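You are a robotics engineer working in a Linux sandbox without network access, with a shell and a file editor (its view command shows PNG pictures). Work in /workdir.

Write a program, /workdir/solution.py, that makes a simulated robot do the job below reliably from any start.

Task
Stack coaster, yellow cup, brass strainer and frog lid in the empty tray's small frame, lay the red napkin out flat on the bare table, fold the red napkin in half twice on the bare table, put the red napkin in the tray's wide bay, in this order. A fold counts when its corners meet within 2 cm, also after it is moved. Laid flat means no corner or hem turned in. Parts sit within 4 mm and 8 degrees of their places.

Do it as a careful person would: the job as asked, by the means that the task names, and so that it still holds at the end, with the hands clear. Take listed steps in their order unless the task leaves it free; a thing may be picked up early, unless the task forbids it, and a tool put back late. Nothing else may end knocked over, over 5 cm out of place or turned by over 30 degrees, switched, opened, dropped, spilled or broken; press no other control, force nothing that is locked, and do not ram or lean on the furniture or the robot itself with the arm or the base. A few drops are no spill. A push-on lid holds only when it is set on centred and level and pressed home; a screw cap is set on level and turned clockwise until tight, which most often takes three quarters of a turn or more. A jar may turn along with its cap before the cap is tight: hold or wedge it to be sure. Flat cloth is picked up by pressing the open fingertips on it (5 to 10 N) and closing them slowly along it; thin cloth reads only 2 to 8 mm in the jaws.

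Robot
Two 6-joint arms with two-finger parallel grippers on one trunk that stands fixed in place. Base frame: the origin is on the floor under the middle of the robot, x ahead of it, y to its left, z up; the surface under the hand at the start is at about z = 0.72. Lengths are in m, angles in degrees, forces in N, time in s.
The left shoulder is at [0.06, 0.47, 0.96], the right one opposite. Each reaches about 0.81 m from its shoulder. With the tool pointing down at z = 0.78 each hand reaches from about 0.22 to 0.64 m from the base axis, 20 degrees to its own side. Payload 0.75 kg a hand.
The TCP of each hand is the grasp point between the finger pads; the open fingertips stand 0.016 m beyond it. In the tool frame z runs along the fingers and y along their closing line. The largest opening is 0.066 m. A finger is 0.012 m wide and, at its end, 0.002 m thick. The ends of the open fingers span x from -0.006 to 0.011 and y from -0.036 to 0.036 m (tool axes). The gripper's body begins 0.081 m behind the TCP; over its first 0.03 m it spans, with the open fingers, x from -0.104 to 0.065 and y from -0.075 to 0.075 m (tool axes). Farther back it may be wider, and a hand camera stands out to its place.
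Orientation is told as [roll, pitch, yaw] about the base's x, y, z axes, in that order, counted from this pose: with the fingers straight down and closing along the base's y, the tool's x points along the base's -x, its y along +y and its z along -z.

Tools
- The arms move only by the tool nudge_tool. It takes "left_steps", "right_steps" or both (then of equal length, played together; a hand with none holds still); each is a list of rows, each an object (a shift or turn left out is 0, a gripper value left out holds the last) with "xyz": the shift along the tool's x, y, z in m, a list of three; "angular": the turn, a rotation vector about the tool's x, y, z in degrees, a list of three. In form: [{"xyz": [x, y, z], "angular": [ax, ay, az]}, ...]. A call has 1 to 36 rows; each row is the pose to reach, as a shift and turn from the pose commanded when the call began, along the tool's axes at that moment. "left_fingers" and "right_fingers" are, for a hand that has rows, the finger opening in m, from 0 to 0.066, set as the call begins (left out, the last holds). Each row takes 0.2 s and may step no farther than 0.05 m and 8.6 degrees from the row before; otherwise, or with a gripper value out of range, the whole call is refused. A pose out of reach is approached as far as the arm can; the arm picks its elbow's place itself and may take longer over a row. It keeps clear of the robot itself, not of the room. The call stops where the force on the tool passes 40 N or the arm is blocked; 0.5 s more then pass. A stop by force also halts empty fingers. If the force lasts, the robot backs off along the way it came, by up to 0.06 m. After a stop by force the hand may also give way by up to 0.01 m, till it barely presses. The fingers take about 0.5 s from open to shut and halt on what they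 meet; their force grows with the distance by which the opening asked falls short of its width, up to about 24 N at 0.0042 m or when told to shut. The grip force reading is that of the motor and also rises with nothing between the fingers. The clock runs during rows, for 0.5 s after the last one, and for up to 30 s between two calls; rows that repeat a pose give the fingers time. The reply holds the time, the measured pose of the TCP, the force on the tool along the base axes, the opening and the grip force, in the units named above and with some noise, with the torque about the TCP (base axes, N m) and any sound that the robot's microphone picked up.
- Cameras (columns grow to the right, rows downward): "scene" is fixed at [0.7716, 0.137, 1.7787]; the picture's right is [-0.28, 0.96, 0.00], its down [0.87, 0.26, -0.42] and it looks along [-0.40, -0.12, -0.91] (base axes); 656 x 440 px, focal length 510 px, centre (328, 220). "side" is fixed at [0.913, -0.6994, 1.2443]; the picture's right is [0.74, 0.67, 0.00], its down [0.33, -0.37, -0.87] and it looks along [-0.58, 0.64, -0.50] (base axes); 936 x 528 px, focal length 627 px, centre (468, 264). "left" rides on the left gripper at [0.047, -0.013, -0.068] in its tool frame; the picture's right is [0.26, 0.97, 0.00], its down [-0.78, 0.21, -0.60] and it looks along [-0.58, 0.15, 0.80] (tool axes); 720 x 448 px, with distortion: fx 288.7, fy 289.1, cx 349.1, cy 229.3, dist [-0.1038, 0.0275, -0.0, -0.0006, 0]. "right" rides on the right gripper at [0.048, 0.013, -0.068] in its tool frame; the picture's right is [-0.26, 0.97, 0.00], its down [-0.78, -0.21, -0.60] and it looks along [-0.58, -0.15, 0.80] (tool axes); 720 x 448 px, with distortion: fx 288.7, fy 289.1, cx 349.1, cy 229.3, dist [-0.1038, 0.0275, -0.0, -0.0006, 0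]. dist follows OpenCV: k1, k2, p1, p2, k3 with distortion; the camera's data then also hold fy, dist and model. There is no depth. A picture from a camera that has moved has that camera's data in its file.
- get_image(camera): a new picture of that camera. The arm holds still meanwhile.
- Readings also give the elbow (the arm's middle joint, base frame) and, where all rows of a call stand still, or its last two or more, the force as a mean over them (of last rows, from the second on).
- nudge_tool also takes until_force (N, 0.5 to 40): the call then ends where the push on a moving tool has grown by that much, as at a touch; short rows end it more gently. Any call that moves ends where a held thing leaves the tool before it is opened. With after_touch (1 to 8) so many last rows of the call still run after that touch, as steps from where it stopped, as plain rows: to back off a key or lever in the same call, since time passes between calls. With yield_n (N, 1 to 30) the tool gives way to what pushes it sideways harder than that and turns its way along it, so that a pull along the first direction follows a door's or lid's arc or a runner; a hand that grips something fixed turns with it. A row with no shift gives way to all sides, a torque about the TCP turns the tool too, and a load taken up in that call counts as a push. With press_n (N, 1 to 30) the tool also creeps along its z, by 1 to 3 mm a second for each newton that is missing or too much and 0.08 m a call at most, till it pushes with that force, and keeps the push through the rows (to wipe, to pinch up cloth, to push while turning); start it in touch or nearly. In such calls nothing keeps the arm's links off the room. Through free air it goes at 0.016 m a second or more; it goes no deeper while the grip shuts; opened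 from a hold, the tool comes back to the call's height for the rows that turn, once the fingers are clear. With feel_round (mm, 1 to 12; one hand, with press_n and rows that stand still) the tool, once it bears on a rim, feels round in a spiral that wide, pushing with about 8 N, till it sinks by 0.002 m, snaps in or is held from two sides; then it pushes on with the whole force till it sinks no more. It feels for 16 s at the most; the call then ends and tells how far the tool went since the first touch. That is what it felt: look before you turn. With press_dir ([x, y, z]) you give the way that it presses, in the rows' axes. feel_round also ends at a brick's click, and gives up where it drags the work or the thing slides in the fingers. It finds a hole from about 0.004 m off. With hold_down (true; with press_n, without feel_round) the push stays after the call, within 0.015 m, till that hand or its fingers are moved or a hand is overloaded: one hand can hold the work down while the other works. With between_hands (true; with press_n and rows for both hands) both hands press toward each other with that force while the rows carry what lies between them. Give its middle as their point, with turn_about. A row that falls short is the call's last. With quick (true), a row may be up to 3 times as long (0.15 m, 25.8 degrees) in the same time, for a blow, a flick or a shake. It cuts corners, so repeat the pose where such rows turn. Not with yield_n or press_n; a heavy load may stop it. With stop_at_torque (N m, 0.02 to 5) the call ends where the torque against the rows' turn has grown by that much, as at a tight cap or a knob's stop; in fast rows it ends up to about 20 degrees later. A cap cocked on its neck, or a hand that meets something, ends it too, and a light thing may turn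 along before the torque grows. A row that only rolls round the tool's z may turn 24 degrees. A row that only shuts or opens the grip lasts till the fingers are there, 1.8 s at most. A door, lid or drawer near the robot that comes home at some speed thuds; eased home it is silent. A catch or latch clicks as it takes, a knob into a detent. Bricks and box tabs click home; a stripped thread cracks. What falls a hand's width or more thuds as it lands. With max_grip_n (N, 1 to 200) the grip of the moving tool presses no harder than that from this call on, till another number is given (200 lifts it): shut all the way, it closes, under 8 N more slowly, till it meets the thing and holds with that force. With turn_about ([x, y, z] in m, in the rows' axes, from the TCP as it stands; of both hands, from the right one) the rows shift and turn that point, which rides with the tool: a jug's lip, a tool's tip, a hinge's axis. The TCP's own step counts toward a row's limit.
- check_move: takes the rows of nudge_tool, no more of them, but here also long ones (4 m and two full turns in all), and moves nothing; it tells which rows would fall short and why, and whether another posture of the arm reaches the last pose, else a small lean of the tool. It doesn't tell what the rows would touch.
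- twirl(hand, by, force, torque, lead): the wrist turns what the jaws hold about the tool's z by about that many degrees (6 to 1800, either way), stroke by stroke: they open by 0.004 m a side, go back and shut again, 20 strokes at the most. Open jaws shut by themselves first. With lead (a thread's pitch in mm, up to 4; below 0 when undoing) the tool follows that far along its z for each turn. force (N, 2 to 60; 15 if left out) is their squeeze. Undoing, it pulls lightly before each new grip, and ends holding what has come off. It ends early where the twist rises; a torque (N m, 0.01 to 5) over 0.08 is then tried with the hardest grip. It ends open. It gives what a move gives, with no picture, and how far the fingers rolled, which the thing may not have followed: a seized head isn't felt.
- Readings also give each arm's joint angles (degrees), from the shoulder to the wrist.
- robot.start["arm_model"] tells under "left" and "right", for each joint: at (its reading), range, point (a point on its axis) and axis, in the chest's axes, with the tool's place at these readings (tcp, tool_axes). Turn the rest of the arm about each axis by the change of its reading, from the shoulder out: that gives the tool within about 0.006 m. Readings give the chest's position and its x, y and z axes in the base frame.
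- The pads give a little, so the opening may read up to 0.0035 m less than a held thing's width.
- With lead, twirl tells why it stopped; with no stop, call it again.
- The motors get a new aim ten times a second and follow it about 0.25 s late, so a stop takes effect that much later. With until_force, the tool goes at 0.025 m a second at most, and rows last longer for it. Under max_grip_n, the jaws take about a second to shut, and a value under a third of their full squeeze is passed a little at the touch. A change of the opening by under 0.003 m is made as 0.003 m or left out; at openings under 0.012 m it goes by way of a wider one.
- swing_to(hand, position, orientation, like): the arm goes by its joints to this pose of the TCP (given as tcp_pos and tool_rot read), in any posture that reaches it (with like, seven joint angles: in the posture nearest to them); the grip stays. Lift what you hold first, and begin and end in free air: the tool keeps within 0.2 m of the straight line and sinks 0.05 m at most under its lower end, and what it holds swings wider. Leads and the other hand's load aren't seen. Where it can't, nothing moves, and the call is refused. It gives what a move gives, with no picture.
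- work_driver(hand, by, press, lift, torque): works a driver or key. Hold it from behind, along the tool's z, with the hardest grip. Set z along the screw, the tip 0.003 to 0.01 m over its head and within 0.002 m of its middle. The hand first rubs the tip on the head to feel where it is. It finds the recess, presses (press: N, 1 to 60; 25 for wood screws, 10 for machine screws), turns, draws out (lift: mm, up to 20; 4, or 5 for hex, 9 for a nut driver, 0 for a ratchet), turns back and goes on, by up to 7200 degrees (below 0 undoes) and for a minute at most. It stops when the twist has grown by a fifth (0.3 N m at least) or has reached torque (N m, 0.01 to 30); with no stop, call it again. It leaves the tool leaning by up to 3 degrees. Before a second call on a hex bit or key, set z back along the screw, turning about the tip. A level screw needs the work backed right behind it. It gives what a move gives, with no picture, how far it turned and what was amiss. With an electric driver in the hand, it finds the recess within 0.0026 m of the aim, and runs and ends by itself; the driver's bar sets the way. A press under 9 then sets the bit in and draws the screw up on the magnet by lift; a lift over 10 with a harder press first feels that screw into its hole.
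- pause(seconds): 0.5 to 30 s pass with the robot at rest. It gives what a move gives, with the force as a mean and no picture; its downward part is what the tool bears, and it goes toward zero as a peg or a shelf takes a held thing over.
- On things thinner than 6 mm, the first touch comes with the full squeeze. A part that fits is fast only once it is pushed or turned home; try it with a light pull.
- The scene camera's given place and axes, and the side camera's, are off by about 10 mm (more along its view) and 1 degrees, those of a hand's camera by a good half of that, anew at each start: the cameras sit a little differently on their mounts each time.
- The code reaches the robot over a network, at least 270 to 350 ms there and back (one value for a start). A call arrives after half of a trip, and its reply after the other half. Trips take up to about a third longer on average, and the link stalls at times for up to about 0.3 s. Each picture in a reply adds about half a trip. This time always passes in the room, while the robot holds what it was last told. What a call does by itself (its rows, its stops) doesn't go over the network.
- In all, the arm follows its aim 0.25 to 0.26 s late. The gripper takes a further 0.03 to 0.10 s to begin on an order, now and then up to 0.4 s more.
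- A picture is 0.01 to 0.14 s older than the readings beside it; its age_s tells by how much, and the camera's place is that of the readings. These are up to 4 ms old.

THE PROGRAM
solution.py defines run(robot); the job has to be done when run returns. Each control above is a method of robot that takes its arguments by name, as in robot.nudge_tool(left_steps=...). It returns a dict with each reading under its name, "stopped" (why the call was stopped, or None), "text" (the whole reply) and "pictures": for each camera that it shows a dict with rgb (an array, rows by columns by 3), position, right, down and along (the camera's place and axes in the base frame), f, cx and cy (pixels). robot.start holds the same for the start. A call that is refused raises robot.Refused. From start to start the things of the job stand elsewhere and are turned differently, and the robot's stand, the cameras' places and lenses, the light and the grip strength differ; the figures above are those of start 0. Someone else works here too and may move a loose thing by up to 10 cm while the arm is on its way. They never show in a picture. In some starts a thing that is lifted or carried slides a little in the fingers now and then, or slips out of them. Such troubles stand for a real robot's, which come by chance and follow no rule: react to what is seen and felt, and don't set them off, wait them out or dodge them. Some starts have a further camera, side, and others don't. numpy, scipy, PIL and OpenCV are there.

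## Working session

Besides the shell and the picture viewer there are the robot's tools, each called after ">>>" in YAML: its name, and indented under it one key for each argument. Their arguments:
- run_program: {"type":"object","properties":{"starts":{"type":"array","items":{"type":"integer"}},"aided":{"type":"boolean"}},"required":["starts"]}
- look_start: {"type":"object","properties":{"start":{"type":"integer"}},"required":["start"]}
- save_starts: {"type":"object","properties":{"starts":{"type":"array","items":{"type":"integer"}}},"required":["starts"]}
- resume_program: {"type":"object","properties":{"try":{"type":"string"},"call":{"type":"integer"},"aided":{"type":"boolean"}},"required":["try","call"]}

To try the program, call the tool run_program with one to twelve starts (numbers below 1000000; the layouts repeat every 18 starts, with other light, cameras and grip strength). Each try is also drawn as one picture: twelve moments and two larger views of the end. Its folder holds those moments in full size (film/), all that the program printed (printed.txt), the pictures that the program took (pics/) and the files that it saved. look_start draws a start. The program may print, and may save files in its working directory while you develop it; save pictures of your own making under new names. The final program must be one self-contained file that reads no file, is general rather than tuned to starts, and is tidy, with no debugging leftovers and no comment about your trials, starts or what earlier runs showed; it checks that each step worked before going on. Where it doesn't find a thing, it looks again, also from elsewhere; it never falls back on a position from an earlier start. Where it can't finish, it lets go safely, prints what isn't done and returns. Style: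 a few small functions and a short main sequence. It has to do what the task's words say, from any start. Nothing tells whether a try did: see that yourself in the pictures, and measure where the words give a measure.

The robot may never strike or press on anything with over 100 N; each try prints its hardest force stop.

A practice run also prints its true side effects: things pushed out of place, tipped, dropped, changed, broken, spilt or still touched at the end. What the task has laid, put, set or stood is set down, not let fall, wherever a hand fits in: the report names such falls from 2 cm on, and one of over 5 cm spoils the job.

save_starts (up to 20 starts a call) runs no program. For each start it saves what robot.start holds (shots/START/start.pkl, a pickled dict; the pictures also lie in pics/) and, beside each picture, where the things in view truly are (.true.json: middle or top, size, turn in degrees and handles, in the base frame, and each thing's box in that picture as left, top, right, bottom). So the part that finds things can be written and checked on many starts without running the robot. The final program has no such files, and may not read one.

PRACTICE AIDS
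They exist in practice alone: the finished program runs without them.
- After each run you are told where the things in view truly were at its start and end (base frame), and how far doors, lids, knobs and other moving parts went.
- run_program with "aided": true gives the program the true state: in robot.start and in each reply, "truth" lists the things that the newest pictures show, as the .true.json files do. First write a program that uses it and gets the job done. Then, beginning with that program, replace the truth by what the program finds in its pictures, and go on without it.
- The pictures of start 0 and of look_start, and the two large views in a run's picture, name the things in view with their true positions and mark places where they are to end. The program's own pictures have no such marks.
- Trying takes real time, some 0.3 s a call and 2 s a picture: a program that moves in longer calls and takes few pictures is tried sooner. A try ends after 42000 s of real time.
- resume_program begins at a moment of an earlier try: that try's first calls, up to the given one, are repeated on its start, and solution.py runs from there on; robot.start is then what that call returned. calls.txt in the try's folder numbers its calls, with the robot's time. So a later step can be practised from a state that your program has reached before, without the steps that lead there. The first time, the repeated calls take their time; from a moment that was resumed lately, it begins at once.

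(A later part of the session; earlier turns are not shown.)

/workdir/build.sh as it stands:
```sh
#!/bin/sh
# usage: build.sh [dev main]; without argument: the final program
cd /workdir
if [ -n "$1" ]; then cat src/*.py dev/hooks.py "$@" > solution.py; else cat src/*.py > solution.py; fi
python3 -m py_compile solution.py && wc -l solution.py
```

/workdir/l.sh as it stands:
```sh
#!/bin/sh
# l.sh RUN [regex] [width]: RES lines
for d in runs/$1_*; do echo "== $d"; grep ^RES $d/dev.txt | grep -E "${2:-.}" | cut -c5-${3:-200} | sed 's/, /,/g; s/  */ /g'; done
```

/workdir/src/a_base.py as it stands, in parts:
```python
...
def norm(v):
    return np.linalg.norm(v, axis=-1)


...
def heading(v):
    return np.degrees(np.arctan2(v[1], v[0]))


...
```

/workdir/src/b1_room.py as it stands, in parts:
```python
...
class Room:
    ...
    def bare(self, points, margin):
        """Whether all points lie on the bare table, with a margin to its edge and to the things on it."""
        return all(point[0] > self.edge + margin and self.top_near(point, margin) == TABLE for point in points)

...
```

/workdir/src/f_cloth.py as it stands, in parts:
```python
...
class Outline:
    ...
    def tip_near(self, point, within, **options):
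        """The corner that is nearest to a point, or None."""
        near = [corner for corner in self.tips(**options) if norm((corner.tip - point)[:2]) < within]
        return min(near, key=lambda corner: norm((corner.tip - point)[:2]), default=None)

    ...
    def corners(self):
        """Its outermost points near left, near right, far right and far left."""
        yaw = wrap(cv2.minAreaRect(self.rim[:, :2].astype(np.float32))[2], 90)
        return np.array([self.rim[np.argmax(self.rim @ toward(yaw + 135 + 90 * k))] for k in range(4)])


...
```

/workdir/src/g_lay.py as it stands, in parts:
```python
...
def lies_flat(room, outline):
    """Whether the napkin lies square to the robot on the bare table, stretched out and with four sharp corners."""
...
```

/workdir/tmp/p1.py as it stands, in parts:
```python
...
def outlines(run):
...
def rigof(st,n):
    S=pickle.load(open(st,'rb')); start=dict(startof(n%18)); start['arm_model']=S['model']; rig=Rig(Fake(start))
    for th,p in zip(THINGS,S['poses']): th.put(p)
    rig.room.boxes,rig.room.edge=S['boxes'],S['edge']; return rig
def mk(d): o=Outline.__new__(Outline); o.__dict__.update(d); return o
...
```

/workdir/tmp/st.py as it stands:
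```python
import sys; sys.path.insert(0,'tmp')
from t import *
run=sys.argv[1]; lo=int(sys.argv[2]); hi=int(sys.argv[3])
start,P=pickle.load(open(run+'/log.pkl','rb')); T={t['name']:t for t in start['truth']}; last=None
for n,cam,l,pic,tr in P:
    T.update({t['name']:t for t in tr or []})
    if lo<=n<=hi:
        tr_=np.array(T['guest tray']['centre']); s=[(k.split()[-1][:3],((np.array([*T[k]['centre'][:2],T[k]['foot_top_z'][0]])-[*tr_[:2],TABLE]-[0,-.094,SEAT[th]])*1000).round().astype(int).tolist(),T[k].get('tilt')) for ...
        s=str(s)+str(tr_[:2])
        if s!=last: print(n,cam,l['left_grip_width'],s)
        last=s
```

```bash
cd /workdir; tail -8 runs/208_start109/dev.txt | cut -c1-200; grep -ho "^def [a-z_]*\|^class [A-Za-z]*" solution.py | sort | uniq -d; ./l.sh 208 'heap|laid|drag|hem|spread|trails|Trouble|Error|sweep' 140 | grep -v '^$' | head -150
```

```text
  File "solution.py", line 1243, in drag
    arm, point = min(rig.arms, key=lambda arm: norm(point + by / 2 - arm.shoulder)), at_height(point, .004)
                 ~~~^^^^^^^^^^^^^^^^^^^^^^^^^^^^^^^^^^^^^^^^^^^^^^^^^^^^^^^^^^^^^^^
  File "solution.py", line 1243, in <lambda>
    arm, point = min(rig.arms, key=lambda arm: norm(point + by / 2 - arm.shoulder)), at_height(point, .004)
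                                                    ~~~~~~^~~~~~~~
TypeError: unsupported operand type(s) for +: 'Thing' and 'float'

def 
def drag
def h_f
def look_over
def run
def spread
def tilted
def top
== runs/208_start108
heap [[164,114,1],[54,58,1],[117,-60,1],[179,79,6]] (0.22,0.773)
 hem [(1,63),(2,3)] [[164,113],[54,57],[117,-61],[179,78]]
 sweep False [('l',0.0072,'hd-47 t10>-47',[10,9,1],[[3,-43,2]]),('r',0.0,'hd79 t10>79',[16,-11,3],[[5,34,3]])]
 hem [(1,58),(2,3)] [[165,123],[54,58],[104,-58],[186,73]]
 sweep True [('l',0.002,'hd-35 t10>-35',[6,-3,1],[[6,-31,1]]),('r',0.0017,'hd74 t10>74',[7,-2,-2],[[12,-2,-9]])]
 spread [ 26. 270. 259. 262.] [296. 250.] [5,1,16,3] (0.6,0.756) 0.121 [0.002,0.0017]
 trails False
 spread [ 59. 236. 266. 265.] [295. 240.] [4,1,13,3] (0.6,0.757) 0.121 [0.002,0.0017]
 hem [(1,61),(2,12)] [[63,156],[48,101],[-5,-133],[244,-38]]
 sweep True [('l',0.0017,'hd-45 t10>-45',[3,-5,0],[[-37,10,9]]),('r',0.0012,'hd34 t10>34',[2,1,-3],[[8,-1,-13]])]
 spread [ 38. 242. 256. 230.] [276. 230.] [2,1,15,3] (0.56,0.758) 0.121 [0.0017,0.0012]
 trails False
 spread [ 22. 247. 260. 221.] [262. 228.] [2,1,15,3] (0.55,0.761) 0.121 [0.0017,0.0012]
 hem [(1,56),(2,5)] [[54,134],[41,117],[-9,-128],[226,-11]]
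 sweep True [('l',0.0017,'hd-51 t10>-51',[-7,-4,0],[[-31,25,6]]),('r',0.0014,'hd57 t10>57',[0,3,-3],[[10,-2,-10]])]
 spread [ 29. 234. 254. 218.] [261. 218.] [4,10,16,3] (0.55,0.757) 0.121 [0.0017,0.0014]
 trails False
 spread [ 31. 235. 259. 219.] [262. 221.] [4,10,15,3] (0.56,0.757) 0.121 [0.0017,0.0014]
 hem [(1,66),(2,5)] [[57,131],[40,103],[-3,-130],[227,-8]]
 sweep True [('l',0.0026,'hd-40 t10>-40',[-4,-10,0],[[-44,11,1]]),('r',0.0012,'hd57 t10>57',[-1,5,-3],[[8,-2,-15]])]
 spread [ 26. 228. 257. 192.] [248. 202.] [1,10,19,3] (0.52,0.759) 0.121 [0.0026,0.0012]
 trails False
 spread [ 31. 228. 257. 200.] [255. 205.] [1,9,18,3] (0.54,0.76) 0.121 [0.0026,0.0012]
 hem [(1,67),(2,8)] [[60,118],[40,94],[-8,-130],[221,-2]]
 sweep True [('l',0.0029,'hd-11 t10>-11',[1,-4,0],[]),('r',0.0014,'hd56 t10>56',[8,-2,-3],[[2,-3,-1]])]
 spread [ 35. 219. 251. 197.] [247. 206.] [1,9,7,3] (0.57,0.757) 0.121 [0.0029,0.0014]
 trails False
 spread [ 33. 221. 248. 196.] [248. 205.] [1,9,5,3] (0.56,0.756) 0.121 [0.0029,0.0014]
 hem [(1,72),(2,12)] [[75,116],[48,94],[8,-133],[225,-11]]
 sweep True [('l',0.0032,'hd-26 t10>-26',[4,-6,0],[]),('r',0.0017,'hd59 t10>59',[3,3,-3],[[1,-1,-3]])]
 spread [ 32. 213. 233. 195.] [238. 203.] [1,9,9,3] (0.54,0.76) 0.121 [0.0032,0.0017]
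 trails False
 spread [ 33. 214. 233. 193.] [238. 204.] [1,9,7,3] (0.53,0.76) 0.121 [0.0032,0.0017]
 hem [(1,74),(2,12)] [[68,106],[41,88],[3,-133],[212,-23]]
 sweep True [('l',0.0026,'hd-37 t10>-37',[3,-7,0],[]),('r',0.0017,'hd64 t10>64',[9,-1,-3],[[-5,-2,-1]])]
 spread [ 26. 212. 238. 195.] [238. 186.] [3,7,7,3] (0.5,0.762) 0.121 [0.0026,0.0017]
 trails False
 spread [ 30. 212. 242. 197.] [242. 189.] [2,6,8,3] (0.51,0.763) 0.121 [0.0026,0.0017]
lay_out Trouble the napkin does not lie flat
Trouble the napkin does not lie flat
== runs/208_start109
Error 
== runs/208_start110
Error 
== runs/208_start115
heap [[205,40,1],[136,-35,0],[97,-121,1],[190,31,1]] (0.3,0.778)
 hem [(3,6),(1,123)] [[205,38],[136,-37],[97,-123],[190,29]]
sweep Trouble no clear way for the arms
 hem [(3,6),(1,123)] [[205,38],[136,-37],[97,-123],[190,29]]
sweep Trouble no clear way for the arms
 hem [(3,6),(1,123)] [[205,38],[136,-37],[97,-123],[190,29]]
sweep Trouble no clear way for the arms
 hem [(3,6),(1,123)] [[205,38],[136,-37],[97,-123],[190,29]]
sweep Trouble no clear way for the arms
 hem [(3,6),(1,123)] [[205,38],[136,-37],[97,-123],[190,29]]
sweep Trouble no clear way for the arms
 hem [(3,6),(1,123)] [[205,38],[136,-37],[97,-123],[190,29]]
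sweep Trouble no clear way for the arms
 hem [(3,6),(1,123)] [[205,38],[136,-37],[97,-123],[190,29]]
sweep Trouble no clear way for the arms
 hem [(3,6),(1,123)] [[205,38],[136,-37],[97,-123],[190,29]]
sweep Trouble no clear way for the arms
lay_out Trouble the napkin does not lie flat
Trouble the napkin does not lie flat
== runs/208_start117
Error 
== runs/208_start118
Error 
== runs/208_start119
heap [[219,83,5],[64,46,1],[57,-69,1],[134,22,1]] (0.26,0.775)
 hem [(0,7),(1,22)] [[219,81],[64,44],[57,-71],[134,20]]
 drag [356,139] [-40,-69] [[0,0,0],[0,0,0],[0,0,0],[0,0,0]]
 hem [(0,6),(1,31)] [[153,77],[24,-37],[55,-149],[108,-28]]
 sweep True [('l',0.0015,'hd-115 t10>-115',[1,0,1],[[10,1,-13]]),('r',0.0015,'hd-52 t20>128',[2,7,-3],[[-11,-17,-6]])]
 spread [247. 63. 227. 216.] [304. 170.] [23,1,1,1] (0.58,0.768) 0.121 [0.0011,0.0015]
 trails False
 spread [250. 56. 257. 248.] [298. 208.] [21,1,1,1] (0.58,0.765) 0.121 [0.0008,0.0015]
 hem [(3,6),(0,13)] [[-9,132],[45,-117],[30,-174],[212,7]]
 drag [296,199] [0,-120] [[0,0,0],[0,0,0],[0,0,0],[0,0,0]]
 hem [(3,5),(0,9)] [[-24,10],[45,-152],[64,-207],[193,11]]
 sweep True [('l',0.0015,'hd-140 t10>-140',[4,-2,1],[[17,0,-1]]),('r',0.003,'hd-63 t20>117',[3,8,-4],[[32,-5,-11]])]
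 spread [161. 213. 268. 252.] [331. 287.] [16,24,1,18] (0.67,0.768) 0.121 [0.0011,0.0015]
 trails False
 spread [172. 226. 272. 256.] [341. 303.] [13,25,1,10] (0.71,0.766) 0.121 [0.0011,0.0015]
 hem [(2,5),(3,3)] [[-30,-132],[152,-134],[258,64],[-7,136]]
 drag [307,215] [0,-120] [[0,0,0],[0,0,0],[0,0,0],[0,0,0]]
 hem [(3,2),(0,4)] [[2,-215],[154,-132],[217,75],[-28,3]]
 sweep True [('l',0.0019,'hd-23 t10>-23',[3,-1,1],[[13,1,-8]]),('r',0.0015,'hd66 t10>66',[4,0,-5],[[15,-1,-14]])]
 spread [274. 276. 260. 262.] [388. 368.] [17,4,1,20] (0.92,0.747) 0.121 [0.0015,0.0011]
 trails True
laid [3,0,1,2] [273,262,277,275] [376,392] [1,5,4,1] (0.96,0.729)
state laid 264
Trouble cannot pick up the folded napkin
== runs/208_start120
heap [[192,95,1],[36,-36,12],[219,-42,1],[173,64,1]] (0.3,0.772)
 hem [(1,11),(2,7)] [[192,97],[36,-34],[219,-40],[173,66]]
 drag [565,70] [-139,-80] [[0,0,0],[0,0,0],[0,0,0],[0,0,0]]
 hem [(1,7),(2,11)] [[176,20],[-53,-1],[66,-137],[109,-50]]
 drag [360,81] [69,40] [[0,0,0],[0,0,0],[0,0,0],[0,0,0]]
 hem [(1,4),(2,8)] [[213,-21],[10,58],[48,-121],[128,-58]]
 sweep True [('l',0.0014,'hd-35 t10>-35',[5,0,-2],[[11,1,-3]]),('r',0.0022,'hd-261 t10>99',[1,5,-2],[[22,-5,-4]])]
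 spread [261. 261. 253. 271.] [378. 361.] [5,10,12,1] (0.83,0.745) 0.121 [0.0014,0.0018]
 trails False
 spread [260. 261. 242. 266.] [377. 350.] [6,7,10,1] (0.86,0.742) 0.121 [0.0014,0.0018]
laid [1,2,3,0] [267,264,251,270] [365,379] [1,1,1,6] (0.91,0.737)
state laid 241
Trouble no clear way for the arms
== runs/208_start122
heap [[200,116,1],[10,72,1],[173,-68,1],[167,60,1]] (0.3,0.77)
 hem [(1,3),(2,4)] [[200,115],[10,71],[173,-69],[167,59]]
 sweep True [('l',0.0021,'hd-14 t10>-14',[2,-2,0],[[16,1,-1]]),('r',0.0018,'hd-259 t40>101',[7,0,-3],[[14,2,-16]])]
 spread [263. 259. 251. 262.] [380. 352.] [6,10,26,16] (0.85,0.747) 0.121 [0.0021,0.0021]
 trails False
 spread [264. 259. 252. 265.] [380. 355.] [5,8,23,15] (0.86,0.745) 0.121 [0.0021,0.0018]
 hem [(0,6),(1,6)] [[254,143],[-16,135],[-24,-126],[239,-121]]
 drag [306,190] [0,-120] [[0,0,0],[0,0,0],[0,0,0],[0,0,0]]
 hem [(0,4),(1,6)] [[189,138],[-19,6],[-7,-169],[251,-115]]
 sweep True [('l',0.0021,'hd-104 t10>-104',[2,0,0],[[11,1,-10]]),('r',0.0018,'hd-45 t20>135',[3,1,-3],[[23,-3,3]])]
 spread [256. 254. 274. 258.] [389. 347.] [20,7,5,14] (0.9,0.749) 0.121 [0.0021,0.0018]
 trails True
 hem [(3,12),(0,9)] [[-15,125],[-26,-132],[238,-174],[249,100]]
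 drag [309,179] [0,-120] [[0,0,0],[0,0,0],[0,0,0],[0,0,0]]
 hem [(3,13),(0,10)] [[-22,-9],[-5,-178],[265,-173],[196,89]]
 sweep True [('l',0.0018,'hd-101 t10>-101',[2,-2,0],[[17,3,-13]]),('r',0.0021,'hd-10 t20>-10',[2,10,-3],[[30,0,-13]])]
 spread [243. 279. 251. 258.] [378. 350.] [16,1,5,24] (0.84,0.748) 0.121 [0.0018,0.0021]
 trails False
 spread [243. 279. 256. 259.] [380. 353.] [14,1,4,22] (0.86,0.745) 0.121 [0.0018,0.0024]
 hem [(0,13),(1,6)] [[-24,-135],[224,-134],[234,143],[-31,121]]
 sweep True [('l',0.0018,'hd48 t5>48',[2,-1,3],[[18,-2,1]]),('r',0.0018,'hd-255 t35>105',[-1,11,-1],[[16,-1,-10]])]
 spread [245. 257. 274. 233.] [361. 352.] [18,23,3,12] (0.85,0.753) 0.121 [0.0018,0.0018]
 trails False
 spread [247. 256. 275. 239.] [364. 354.] [15,21,3,13] (0.86,0.751) 0.121 [0.0018,0.0018]
 hem [(3,12),(0,10)] [[-37,102],[-26,-144],[238,-145],[219,128]]
 drag [294,163] [60,-104] [[0,0,0],[0,0,0],[0,0,0],[0,0,0]]
 hem [(3,10),(0,10)] [[3,-30],[0,-158],[277,-165],[193,95]]
 sweep True [('l',0.0018,'hd-101 t10>-101',[2,-2,0],[[9,2,-14]]),('r',0.0018,'hd6 t10>6',[2,-1,-3],[[18,2,-7]])]
 spread [246. 278. 244. 249.] [377. 342.] [16,1,4,25] (0.84,0.747) 0.121 [0.0018,0.0018]
 trails False
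 spread [246. 278. 255. 251.] [380. 347.] [12,1,3,23] (0.86,0.744) 0.121 [0.0018,0.0018]
lay_out Trouble the napkin does not lie flat
Trouble the napkin does not lie flat
== runs/208_start124
Error 
== runs/208_start125
heap [[139,80,19],[45,35,1],[163,-86,1],[185,16,5]] (0.22,0.771)
 hem [(1,2),(2,6)] [[139,80],[45,35],[163,-86],[185,16]]
 sweep True [('l',0.0011,'hd13 t10>13',[-1,-3,-1],[[13,-3,-3]]),('r',0.002,'hd-253 t10>107',[1,3,-2],[[14,-3,-8]])]
 spread [263. 259. 72. 248.] [273. 303.] [23,14,15,3] (0.6,0.762) 0.121 [0.0004,0.002]
 hem [(1,3),(3,6)] [[231,14],[-6,137],[3,-133],[61,-165]]
```

```bash
cd /workdir && grep -n "^def \(spread\|tilted\|drag\)" src/*.py dev/hooks.py dev/st.py dev/pt.py dev/log3.py; echo 'cat src/*.py | grep -oE "^(def|class) \w+|^[A-Za-z_]+ =" | sort | uniq -d | sed "s/^/DUPLICATE /"' >> build.sh; for s in 125 129; do grep -E '^RES.*(heap|laid|hem|spread|Trouble)' runs/208_start$s/dev.txt | cut -c5-110 | sed 's/, /,/g'; done; python3 tmp/ev.py 208 '108 115 119 120 122 125 129' hem '1' scene 0 4 '(150,90,450,330)' .8
```

```text
src/a_base.py:65:def tilted(pose, yaw, tilt):
src/e_stack.py:136:def drag(rig, part, goal):
src/f_cloth.py:142:def drag(rig, point, by):
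src/g_lay.py:90:def spread(rig, site, half):
dev/hooks.py:106:def spread4(c): return (max(norm(a-b) for a in c for b in c)*1000).round(), ((c-c.mean(0))*1000).round().tolist()
dev/hooks.py:107:def tilted0(tip,yaw,to,tilt):
heap [[139,80,19],[45,35,1],[163,-86,1],[185,16,5]] (0.22,0.771)
 hem [(1,2),(2,6)] [[139,80],[45,35],[163,-86],[185,16]]
 spread [263. 259.  72. 248.] [273. 303.] [23,14,15,3] (0.6,0.762) 0.121 [0.0004,0.002]
 hem [(1,3),(3,6)] [[231,14],[-6,137],[3,-133],[61,-165]]
 spread [262. 203. 138. 263.] [128. 258.] [14,20,3,18] (0.4,0.758) 0.121 [0.0015,0.0018]
 spread [261. 219. 168. 266.] [ 99. 259.] [11,20,1,16] (0.4,0.755) 0.121 [0.0015,0.0018]
 hem [(1,16),(3,5)] [[226,-7],[12,140],[136,-49],[-11,-134]]
 spread [249. 197. 149. 258.] [114. 265.] [6,31,1,7] (0.42,0.754) 0.121 [0.0018,0.0015]
 spread [249. 203. 159. 266.] [110. 269.] [9,29,1,5] (0.42,0.754) 0.121 [0.0018,0.0015]
 hem [(1,4),(3,4)] [[208,19],[-15,136],[108,-26],[-9,-144]]
 spread [241. 188. 161. 259.] [103. 258.] [12,6,1,1] (0.42,0.755) 0.121 [0.0015,0.0015]
 spread [240. 181. 154. 261.] [116. 263.] [10,7,1,1] (0.42,0.753) 0.121 [0.0015,0.0015]
 hem [(1,15),(3,7)] [[208,19],[0,129],[98,-17],[-11,-135]]
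 spread [227. 143. 168. 268.] [124. 255.] [8,9,3,6] (0.41,0.753) 0.121 [0.002,0.0015]
 spread [216. 146. 165. 263.] [114. 254.] [5,8,1,4] (0.39,0.751) 0.121 [0.002,0.0015]
 hem [(1,18),(3,4)] [[198,36],[-13,137],[88,5],[-7,-135]]
 spread [229. 158. 173. 263.] [111. 269.] [3,16,1,3] (0.39,0.75) 0.121 [0.0022,0.0015]
 spread [229. 154. 184. 264.] [104. 270.] [3,17,1,5] (0.39,0.75) 0.121 [0.0022,0.0015]
 hem [(1,10),(3,5)] [[198,38],[0,150],[93,23],[-5,-132]]
 spread [225. 150. 185. 253.] [ 98. 271.] [1,20,2,7] (0.39,0.756) 0.121 [0.0022,0.0015]
 spread [232. 157. 187. 256.] [ 97. 273.] [1,16,2,4] (0.39,0.75) 0.121 [0.0022,0.0015]
 hem [(1,15),(3,8)] [[193,22],[-1,149],[96,19],[-10,-141]]
 spread [228. 150. 192. 260.] [ 99. 273.] [1,17,2,10] (0.39,0.754) 0.121 [0.0022,0.0018]
 spread [228. 149. 194. 261.] [100. 275.] [1,17,2,10] (0.4,0.754) 0.121 [0.0022,0.0018]
lay_out Trouble the napkin does not lie flat
Trouble the napkin does not lie flat
heap [[123,125,5],[62,34,1],[172,-69,1],[170,28,1]] (0.22,0.771)
 hem [(1,64),(2,5)] [[123,126],[62,35],[172,-68],[170,29]]
 spread [138. 221. 239. 245.] [314. 272.] [1,1,38,1] (0.59,0.758) 0.121 [0.0018,0.0021]
 spread [130. 221. 245. 249.] [313. 271.] [1,2,36,1] (0.6,0.756) 0.121 [0.0018,0.0021]
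 hem [(1,30),(2,18)] [[79,173],[-23,78],[-10,-149],[218,-32]]
 spread [ 77. 234. 252. 248.] [310. 221.] [1,2,29,1] (0.57,0.754) 0.121 [0.0032,0.0018]
 hem [(1,55),(2,13)] [[53,169],[28,95],[-26,-130],[213,-21]]
 spread [ 78. 227. 238. 249.] [305. 212.] [1,1,18,1] (0.56,0.755) 0.121 [0.0021,0.0018]
 spread [ 59. 246. 240. 251.] [305. 217.] [1,0,18,1] (0.56,0.754) 0.121 [0.0021,0.0018]
 hem [(1,57),(2,9)] [[53,170],[44,112],[-3,-136],[209,-26]]
 spread [ 70. 231. 197. 244.] [299. 211.] [1,1,0,1] (0.49,0.759) 0.121 [0.0021,0.0021]
 spread [ 68. 233. 199. 246.] [298. 214.] [1,1,0,1] (0.49,0.761) 0.121 [0.0021,0.0021]
 hem [(1,52),(2,5)] [[59,173],[31,110],[17,-129],[185,-39]]
 hem [(2,10),(3,2)] [[98,173],[71,126],[0,-108],[187,-45]]
 hem [(2,34),(3,2)] [[135,158],[83,118],[-10,-108],[166,-95]]
 hem [(0,3),(2,101)] [[129,161],[87,118],[26,-102],[167,-91]]
lay_out Trouble the napkin does not lie flat
Trouble the napkin does not lie flat
```

View /workdir/tmp/v.png

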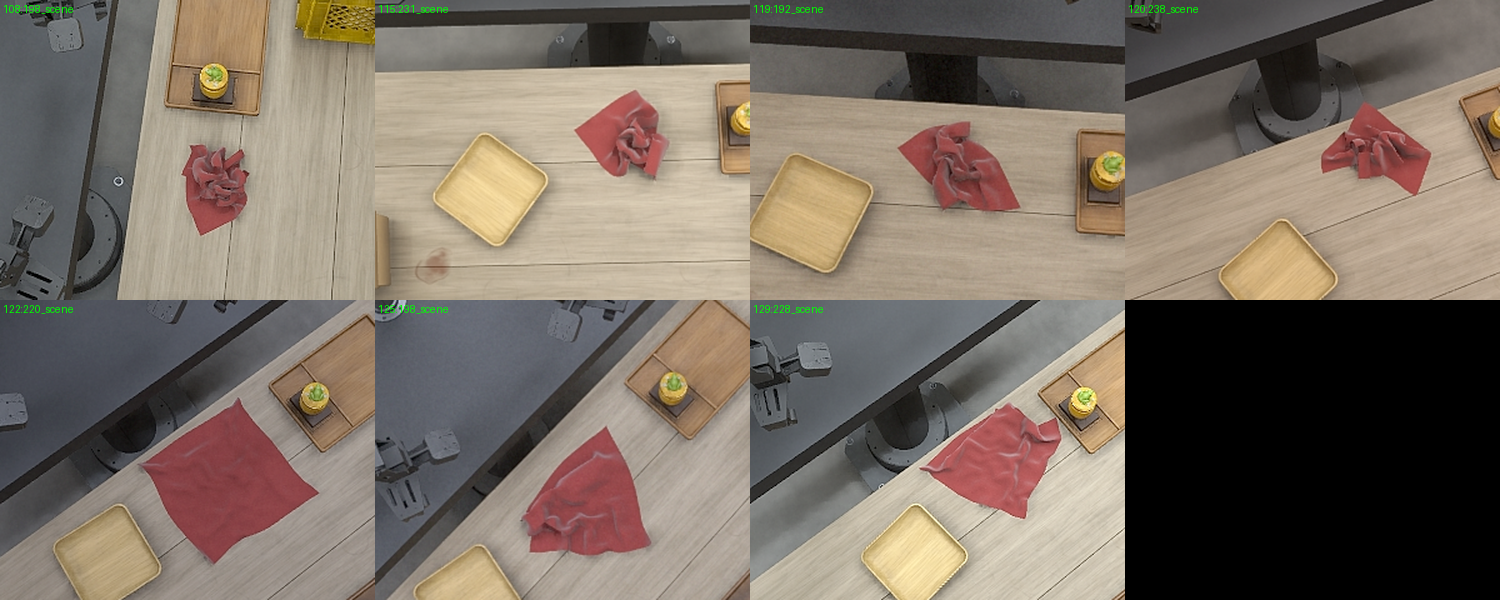

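```bash
cd /workdir && for s in 119 120; do echo == $s; sed -n '/RES laid/,$p' runs/208_start$s/dev.txt | grep '^RES' | grep -vE 'RES   (st|land)|tilts|state|slide' | cut -c5-190 | sed 's/, /,/g; s/  */ /g'; done; cat > tmp/p3.py <<'E'
from p1 import *
run='/workdir/runs/'+sys.argv[1]; st,out=outlines(run); rig=rigof(st,int(run.split('start')[1]))
for f,d,c in out:
    o=mk(d); C=o.corners()
    if o.area>.055: print(f.split('/')[-1],lies_flat(rig.room,o),round(o.area,4),norm(C-np.roll(C,1,0)),norm(C-np.roll(C,2,0))[:2],rig.room.bare(C,0),round(heading(C[2:].sum(0)-C[:2].sum(0))),[(t:=o.tip_near(p,.008,span=16,widest=150)) and int(t.angle) for p in C],round(C[:,0].min()-rig.room.edge,3))
E
python3 tmp/p3.py 208_start122
```

```text
== 119
laid [3,0,1,2] [273,262,277,275] [376,392] [1,5,4,1] (0.96,0.729)
 overview 0.0699 [279,282] 2 0.89 [266,257,274,272] (0.96,0.729)
 grips [-20 20] [0,247]
 before [-134,139,-137,140]
pinch [1.9,1.9] hand [0,2] moved [12,-12,18,-18] now [-121,127,-122,119]
 drawn l [12]
 drawn r [21]
 overview 0.0688 [273,283] 3 0.89 [266,265,256,268] (0.94,0.732)
 grips [-20 20] [0,248]
 before [-133,138,-127,133]
pinch [2.3,1.9] hand [-2,3] moved [10,-15,9,-8] now [-121,125,-121,122]
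 drawn l [12]
 drawn r [11]
 down [0.33 0.12] [257] ['hd-93 t41>32','hd89 t40>30'] [0.0019,0.0019]
 overview 0.0374 [145,288] -2 0.89 [136,275,131,279] (0.52,0.734)
F1 True T-B left [5,4,0] right [2,10,5]
 overview 0.0373 [145,288] -2 0.89 [136,275,131,279] (0.52,0.734)
 overview 0.0373 [145,288] -2 0.9 [135,277,131,279] (0.52,0.734)
end 1 [440,-35] 87 [[278,0,1],[282,-5,1],[9,-9,11],[-1,-8,6]]
 crease [-2,128]
 pinched 0.0019 hd-93 t34>-32 [15,111,7] moved [[2,-5,0],[3,-5,0]]
 sight ([-4,-16],[[13,2,11],[4,3,5]])
 taken True [0.0019,0.0019] [[-7,3,-20],[-11,3,-26]] [24,17,109,17]
 sight ([-29,18],[[-4,5,1],[-8,1,1]])
 far [437,109] c [[4,5,1],[8,1,1],[-213,-4,92],[-218,-5,96]] tips [[-206,105,81],[-201,1,74]] ['hd-34 t32>-34','hd-0 t45>76'] [0.0019,0.0019]
 sight ([2,-1],[[6,1,1],[3,-4,1]])
 far [438,107] c [[-6,1,1],[-3,-4,1],[-96,19,94],[-100,18,99]] tips [[-80,126,92],[-89,23,73]] ['hd6 t32>-35','hd1 t28>68'] [0.0019,0.0019]
 sight False
 far [438,107] c [[-6,2,1],[-3,-4,1],[-51,17,47],[-54,15,54]] tips [[-28,128,38],[-48,21,26]] ['hd41 t30>-30','hd1 t18>54'] [0.0019,0.0019]
 far [438,107] c [[-6,1,1],[-3,-4,1],[-54,16,37],[-56,14,43]] tips [[-26,127,21],[-51,19,16]] ['hd46 t27>-30','hd1 t18>48'] [0.0019,0.0019]
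 off [438,103] [[-3,-2,1],[3,2,1],[-11,-33,3],[-1,-32,8]] tip [0,-61,14]
 off [438,103] [[-3,-2,1],[3,2,1],[-11,-33,3],[-1,-30,7]] tip [1,-15,22]
 overview 0.0205 [149,151] -16 0.92 [133,141,143,135] (0.29,0.749)
F2 True 3D 37 xy 37 [[0,14,1],[5,18,1],[-8,-17,3],[2,-14,7]]
 overview 0.0205 [149,151] -16 0.92 [133,141,143,135] (0.29,0.749)
 overview 0.0205 [149,151] -16 0.91 [133,141,143,135] (0.29,0.749)
room 3D 37 xy 37 [[0,14,1],[5,18,1],[-8,-17,3],[2,-14,7]] [50,-332,3]
 overview 0.0205 [149,151] -16 0.91 [133,141,143,135] (0.29,0.749)
end -1 [435,102] -104 [[0,-1,1],[-4,-5,1],[33,-1,3],[27,-10,7]]
 crease [-7,134]
 pinched 0.003 hd75 t30>34 [19,101,2] moved [[9,-18,0],[9,-18,0],[9,-14,0],[8,-14,1]]
 sight ([2,-24],[[8,3,1],[4,-1,1],[40,8,3],[34,-2,6]])
 taken True [0.0015,0.0019] [[-6,3,-17],[-7,1,-20],[5,-10,7],[-8,-17,8]] [26,17,108,26]
 overview 0.0199 [146,148] -34 0.92 [132,135,143,132] (0.28,0.756)
end -1 [451,79] -124 [[-3,-3,1],[-5,-4,1],[31,1,4],[27,-11,7]]
 crease [-3,133]
 pinched 0.0061 hd57 t36>28 [32,108,3] moved [[2,-4,0],[2,-4,0],[1,-3,1],[-9,3,2]]
 sight ([-4,-9],[[4,2,1],[2,2,1],[36,7,4],[25,0,7]])
 taken True [0.0019,0.0023] [[-7,4,-22],[-6,3,-24],[6,1,6],[0,2,-3]] [26,18,99,35]
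 overview 0.02 [147,148] -43 0.92 [130,140,133,143] (0.28,0.755)
end -1 [447,77] -134 [[-2,-5,1],[-3,-3,1],[31,2,4],[22,-2,5]]
 crease [0,131]
 pinched 0.0015 hd45 t40>26 [30,101,6] moved [[3,-6,0],[2,-6,0],[3,-4,-1],[4,-8,0]]
 sight ([-2,-9],[[4,-1,1],[1,1,1],[37,8,3],[27,0,4]])
 taken False [0.0,0.0015] [[-63,6,30],[-64,8,27],[-6,12,10],[-14,14,4]] False
STOW 3D 58 xy 58 [[14,-23,1],[17,-21,1],[-21,23,2],[-11,22,4]] box [-112,-497] [76,-328] (0.3,0.763)
Trouble cannot pick up the folded napkin
== 120
laid [1,2,3,0] [267,264,251,270] [365,379] [1,1,1,6] (0.91,0.737)
 overview 0.0672 [270,275] 0 0.91 [261,252,250,268] (0.91,0.737)
 grips [10 20] [0,245]
 before [-132,135,-119,131]
pinch [0.0,1.8] hand [0,1] moved [-5,-11,6,-23] now [-137,123,-114,107]
 drawn l [-6,11]
 drawn r [26]
 overview 0.0662 [264,275] 0 0.91 [254,261,243,265] (0.9,0.74)
 grips [15 20] [0,247]
 before [-128,134,-116,130]
pinch [1.8,1.8] hand [1,1] moved [16,-9,0,-11] now [-113,124,-117,118]
 drawn l [13,8]
 drawn r [12]
 down [0.368 0.12 ] [236] ['hd-90 t17>-61','hd-270 t38>32'] [0.0014,0.0018]
 overview 0.0364 [139,289] -1 0.9 [134,275,129,271] (0.5,0.736)
F1 True T-B left [28,0,1] right [0,-2,0]
 overview 0.0365 [139,289] -1 0.9 [134,275,129,273] (0.5,0.736)
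 overview 0.0365 [139,289] -1 0.91 [136,275,129,273] (0.5,0.736)
end 1 [479,-7] 90 [[270,16,14],[270,-12,15],[0,-12,2],[2,-12,2]]
 crease [-21,124]
 pinched 0.0018 hd-91 t43>-23 [-1,102,4] moved [[-2,1,-1],[2,-6,3]]
 sight ([-11,-15],[[5,6,1],[14,-5,5]])
 taken True [0.0018,0.0018] [[3,4,-23],[-9,4,-12]] [26,16,101,20]
 sight ([-31,14],[[-7,18,5],[0,-2,9]])
 far [471,87] c [[7,18,5],[0,-2,9],[-216,7,93],[-211,-5,87]] tips [[-211,105,82],[-205,4,76]] ['hd-35 t34>-35','hd-0 t45>76'] [0.0018,0.0018]
 sight ([0,-2],[[-3,17,6],[10,-1,10]])
 far [473,88] c [[3,17,6],[-10,-1,10],[-41,86,12],[-99,7,87]] tips [[-85,123,94],[-96,16,74]] ['hd5 t32>-35','hd-0 t28>67'] [0.0018,0.0018]
 sight ([-1,2],[[-4,16,5],[9,-2,8]])
 far [471,89] c [[4,16,5],[-9,-2,8],[-37,93,10],[-55,5,37]] tips [[-30,120,36],[-54,13,24]] ['hd41 t32>-31','hd1 t19>49'] [0.0018,0.0018]
 far [471,89] c [[5,17,6],[-8,-1,10],[-36,91,2],[-55,7,30]] tips [[-26,120,21],[-54,15,16]] ['hd46 t31>-28','hd1 t20>46'] [0.0018,0.0018]
 off [463,87] [[-9,7,6],[9,-7,10],[-83,-36,2],[-4,-42,34]] tip [-6,-52,15]
 off [463,88] [[-9,6,5],[9,-6,8],[-83,-35,4],[-2,-5,6]] tip [-4,-6,22]
 overview 0.0168 [131,154] -8 0.84 [147,100,121,121] (0.25,0.754)
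F2 True 3D 96 xy 96 [[12,16,5],[30,4,8],[-62,-25,4],[19,5,6]]
 overview 0.0169 [131,154] -8 0.84 [147,100,121,121] (0.25,0.754)
 overview 0.0168 [131,154] -8 0.84 [147,100,121,121] (0.25,0.754)
room 3D 96 xy 96 [[12,16,5],[30,4,8],[-62,-25,4],[19,5,6]] [-49,-335,6]
 overview 0.0168 [132,153] -9 0.84 [147,100,121,121] (0.25,0.754)
end -1 [461,79] -97 [[-14,9,5],[-4,-10,8],[35,78,4],[-4,1,6]]
 crease [-13,136]
 pinched 0.0076 hd83 t39>19 [18,107,1] moved [[-5,4,-1],[-5,6,-3],[-4,7,-2],[-7,4,-1]]
 sight ([-22,4],[[2,12,2],[10,-4,1],[8,6,2]])
 taken True [0.0018,0.0022] [[-15,24,-22],[-26,2,-19],[66,-10,1],[-19,0,-23]] [24,18,86,31]
 overview 0.0111 [102,134] 0 0.82 [84,127,77,118] (0.22,0.744)
end -1 [429,107] -93 [[-3,-8,6],[-6,-9,8],[47,78,-7],[-11,8,2]]
 crease [-3,95]
 pinched 0.0061 hd87 t41>31 [21,78,1] moved [[-5,6,0],[-6,6,0],[-11,-2,-10],[-9,11,0]]
 sight ([-4,-13],[[9,-1,3],[5,-3,5],[1,13,3]])
 taken True [0.0014,0.0025] [[-6,-2,-31],[-2,-3,-41],[65,7,6],[12,1,-48]] [25,17,73,24]
 overview 0.0001 [6,14] 27 0.66 [12,4,13,3] (0.38,0.031)
end -1 [929,-137] -56 [[-362,408,-718],[-395,450,-719],[-534,318,-702],[-611,374,-715]]
 STRAIN 41.3 ['hd13 t66>-49']
STOW 3D 251 xy 251 [[46,-106,-718],[-7,-102,-719],[26,87,-702],[-64,120,-715]] box [-212,-515] [-50,-277] (0.38,0.031)
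Trouble no clear way for the arms
220_scene.png False 0.0663 [0.261 0.25  0.248 0.261] [0.35  0.371] True 0 [66, 95, 101, 89] 0.018
257_scene.png False 0.0679 [0.255 0.247 0.263 0.266] [0.378 0.351] True -8 [75, 75, 97, 102] 0.009
267_scene.png False 0.056 [0.231 0.161 0.264 0.265] [0.318 0.326] True 12 [88, 81, 89, 95] 0.021
298_scene.png False 0.0662 [0.263 0.24  0.238 0.27 ] [0.352 0.361] True 1 [75, 59, 89, 95] 0.005
329_scene.png False 0.067 [0.246 0.234 0.263 0.265] [0.354 0.357] True 2 [83, 81, 89, 86] 0.005
```

```bash
cd /workdir && for r in 205 206; do ./l.sh $r 'taken|far|off|F2|pinched|sight' 190; done; python3 tmp/ev.py 208 '119' '(far|off|F2)' '0 1 2 3 4 5' side 0 3 '(380,130,660,330)' .8
```

```text
== runs/205_start90
 pinched 0.0016 hd-88 t43>-38 [11,120,12] moved [[3,-10,0],[4,-10,0]]
 sight ([-5,-12],[[5,1,7],[7,2,2]])
 taken True [0.0016,0.0019] [[-5,4,-35],[-7,-1,-30]] [26,16,116,18]
 sight ([-17,-21],[[3,-2,1],[16,4,11]])
 far [472,33] c [[-3,-2,1],[-16,4,11],[-216,45,111],[-217,45,105]] tips [[-195,151,77],[-195,43,82]] ['hd-37 t39>-38','hd0 t44>76'] [0.0016,0.0019]
 sight ([4,2],[[-1,-3,1],[10,4,13]])
 far [470,28] c [[1,-3,1],[-10,4,13],[-93,20,120],[-96,20,115]] tips [[-74,127,100],[-81,18,86]] ['hd6 t32>-35','hd0 t28>69'] [0.0016,0.0019]
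 sight False
 far [470,28] c [[1,-3,1],[-10,4,13],[-31,21,67],[-35,21,64]] tips [[-17,133,42],[-28,20,31]] ['hd43 t33>-35','hd0 t17>55'] [0.0016,0.0019]
 far [470,28] c [[6,-3,1],[-7,2,4],[-32,20,53],[-36,20,50]] tips [[-17,132,20],[-30,18,17]] ['hd49 t32>-35','hd0 t15>50'] [0.0016,0.0019]
 off [473,28] [[2,8,1],[-2,-8,5],[-7,-44,53],[-6,-48,51]] tip [-4,-42,17]
 off [473,28] [[2,8,1],[-2,-8,6],[-10,-52,52],[-7,-54,49]] tip [-3,-41,18]
 off [473,27] [[3,7,1],[-3,-7,3],[-2,11,30],[5,8,18]] tip [-4,-2,21]
F2 True 3D 35 xy 35 [[-1,-3,1],[-6,-17,2],[4,17,1],[4,1,7]]
== runs/206_start86
 pinched 0.0027 hd-91 t40>-33 [2,107,8] moved [[3,-5,1],[3,-4,1]]
 sight ([0,-9],[[9,2,9],[2,2,7]])
 taken True [0.002,0.002] [[-13,4,-32],[-17,2,-36]] [28,24,92,20]
 sight ([-22,-37],[[8,6,1],[1,1,8]])
 far [492,53] c [[-8,6,1],[-1,1,8],[-210,55,105],[-216,53,105]] tips [[-197,151,80],[-189,61,77]] ['hd-36 t35>-36','hd-0 t44>76'] [0.002,0.002]
 sight ([-3,1],[[8,5,1],[0,2,8]])
 far [491,56] c [[-8,5,1],[0,2,8],[-109,18,104],[-115,15,106]] tips [[-90,117,97],[-99,25,71]] ['hd6 t33>-36','hd0 t28>68'] [0.002,0.002]
 sight ([0,0],[[8,5,1],[0,2,8]])
 far [491,56] c [[-8,5,1],[0,2,8],[-56,18,60],[-60,16,63]] tips [[-31,120,37],[-52,25,26]] ['hd42 t32>-36','hd-0 t17>54'] [0.002,0.002]
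 far [491,56] c [[-8,5,1],[0,2,9],[-56,18,51],[-60,16,55]] tips [[-25,119,23],[-53,24,17]] ['hd47 t32>-33','hd0 t16>51'] [0.002,0.002]
 off [488,52] [[-2,-4,1],[2,4,9],[-16,-39,49],[-18,-62,50]] tip [-21,-47,17]
 off [488,52] [[-2,-4,1],[2,4,2],[1,-1,3],[3,-6,5]] tip [-19,-8,18]
F2 True 3D 10 xy 10 [[-3,-2,1],[1,6,2],[0,1,3],[2,-4,5]]
```

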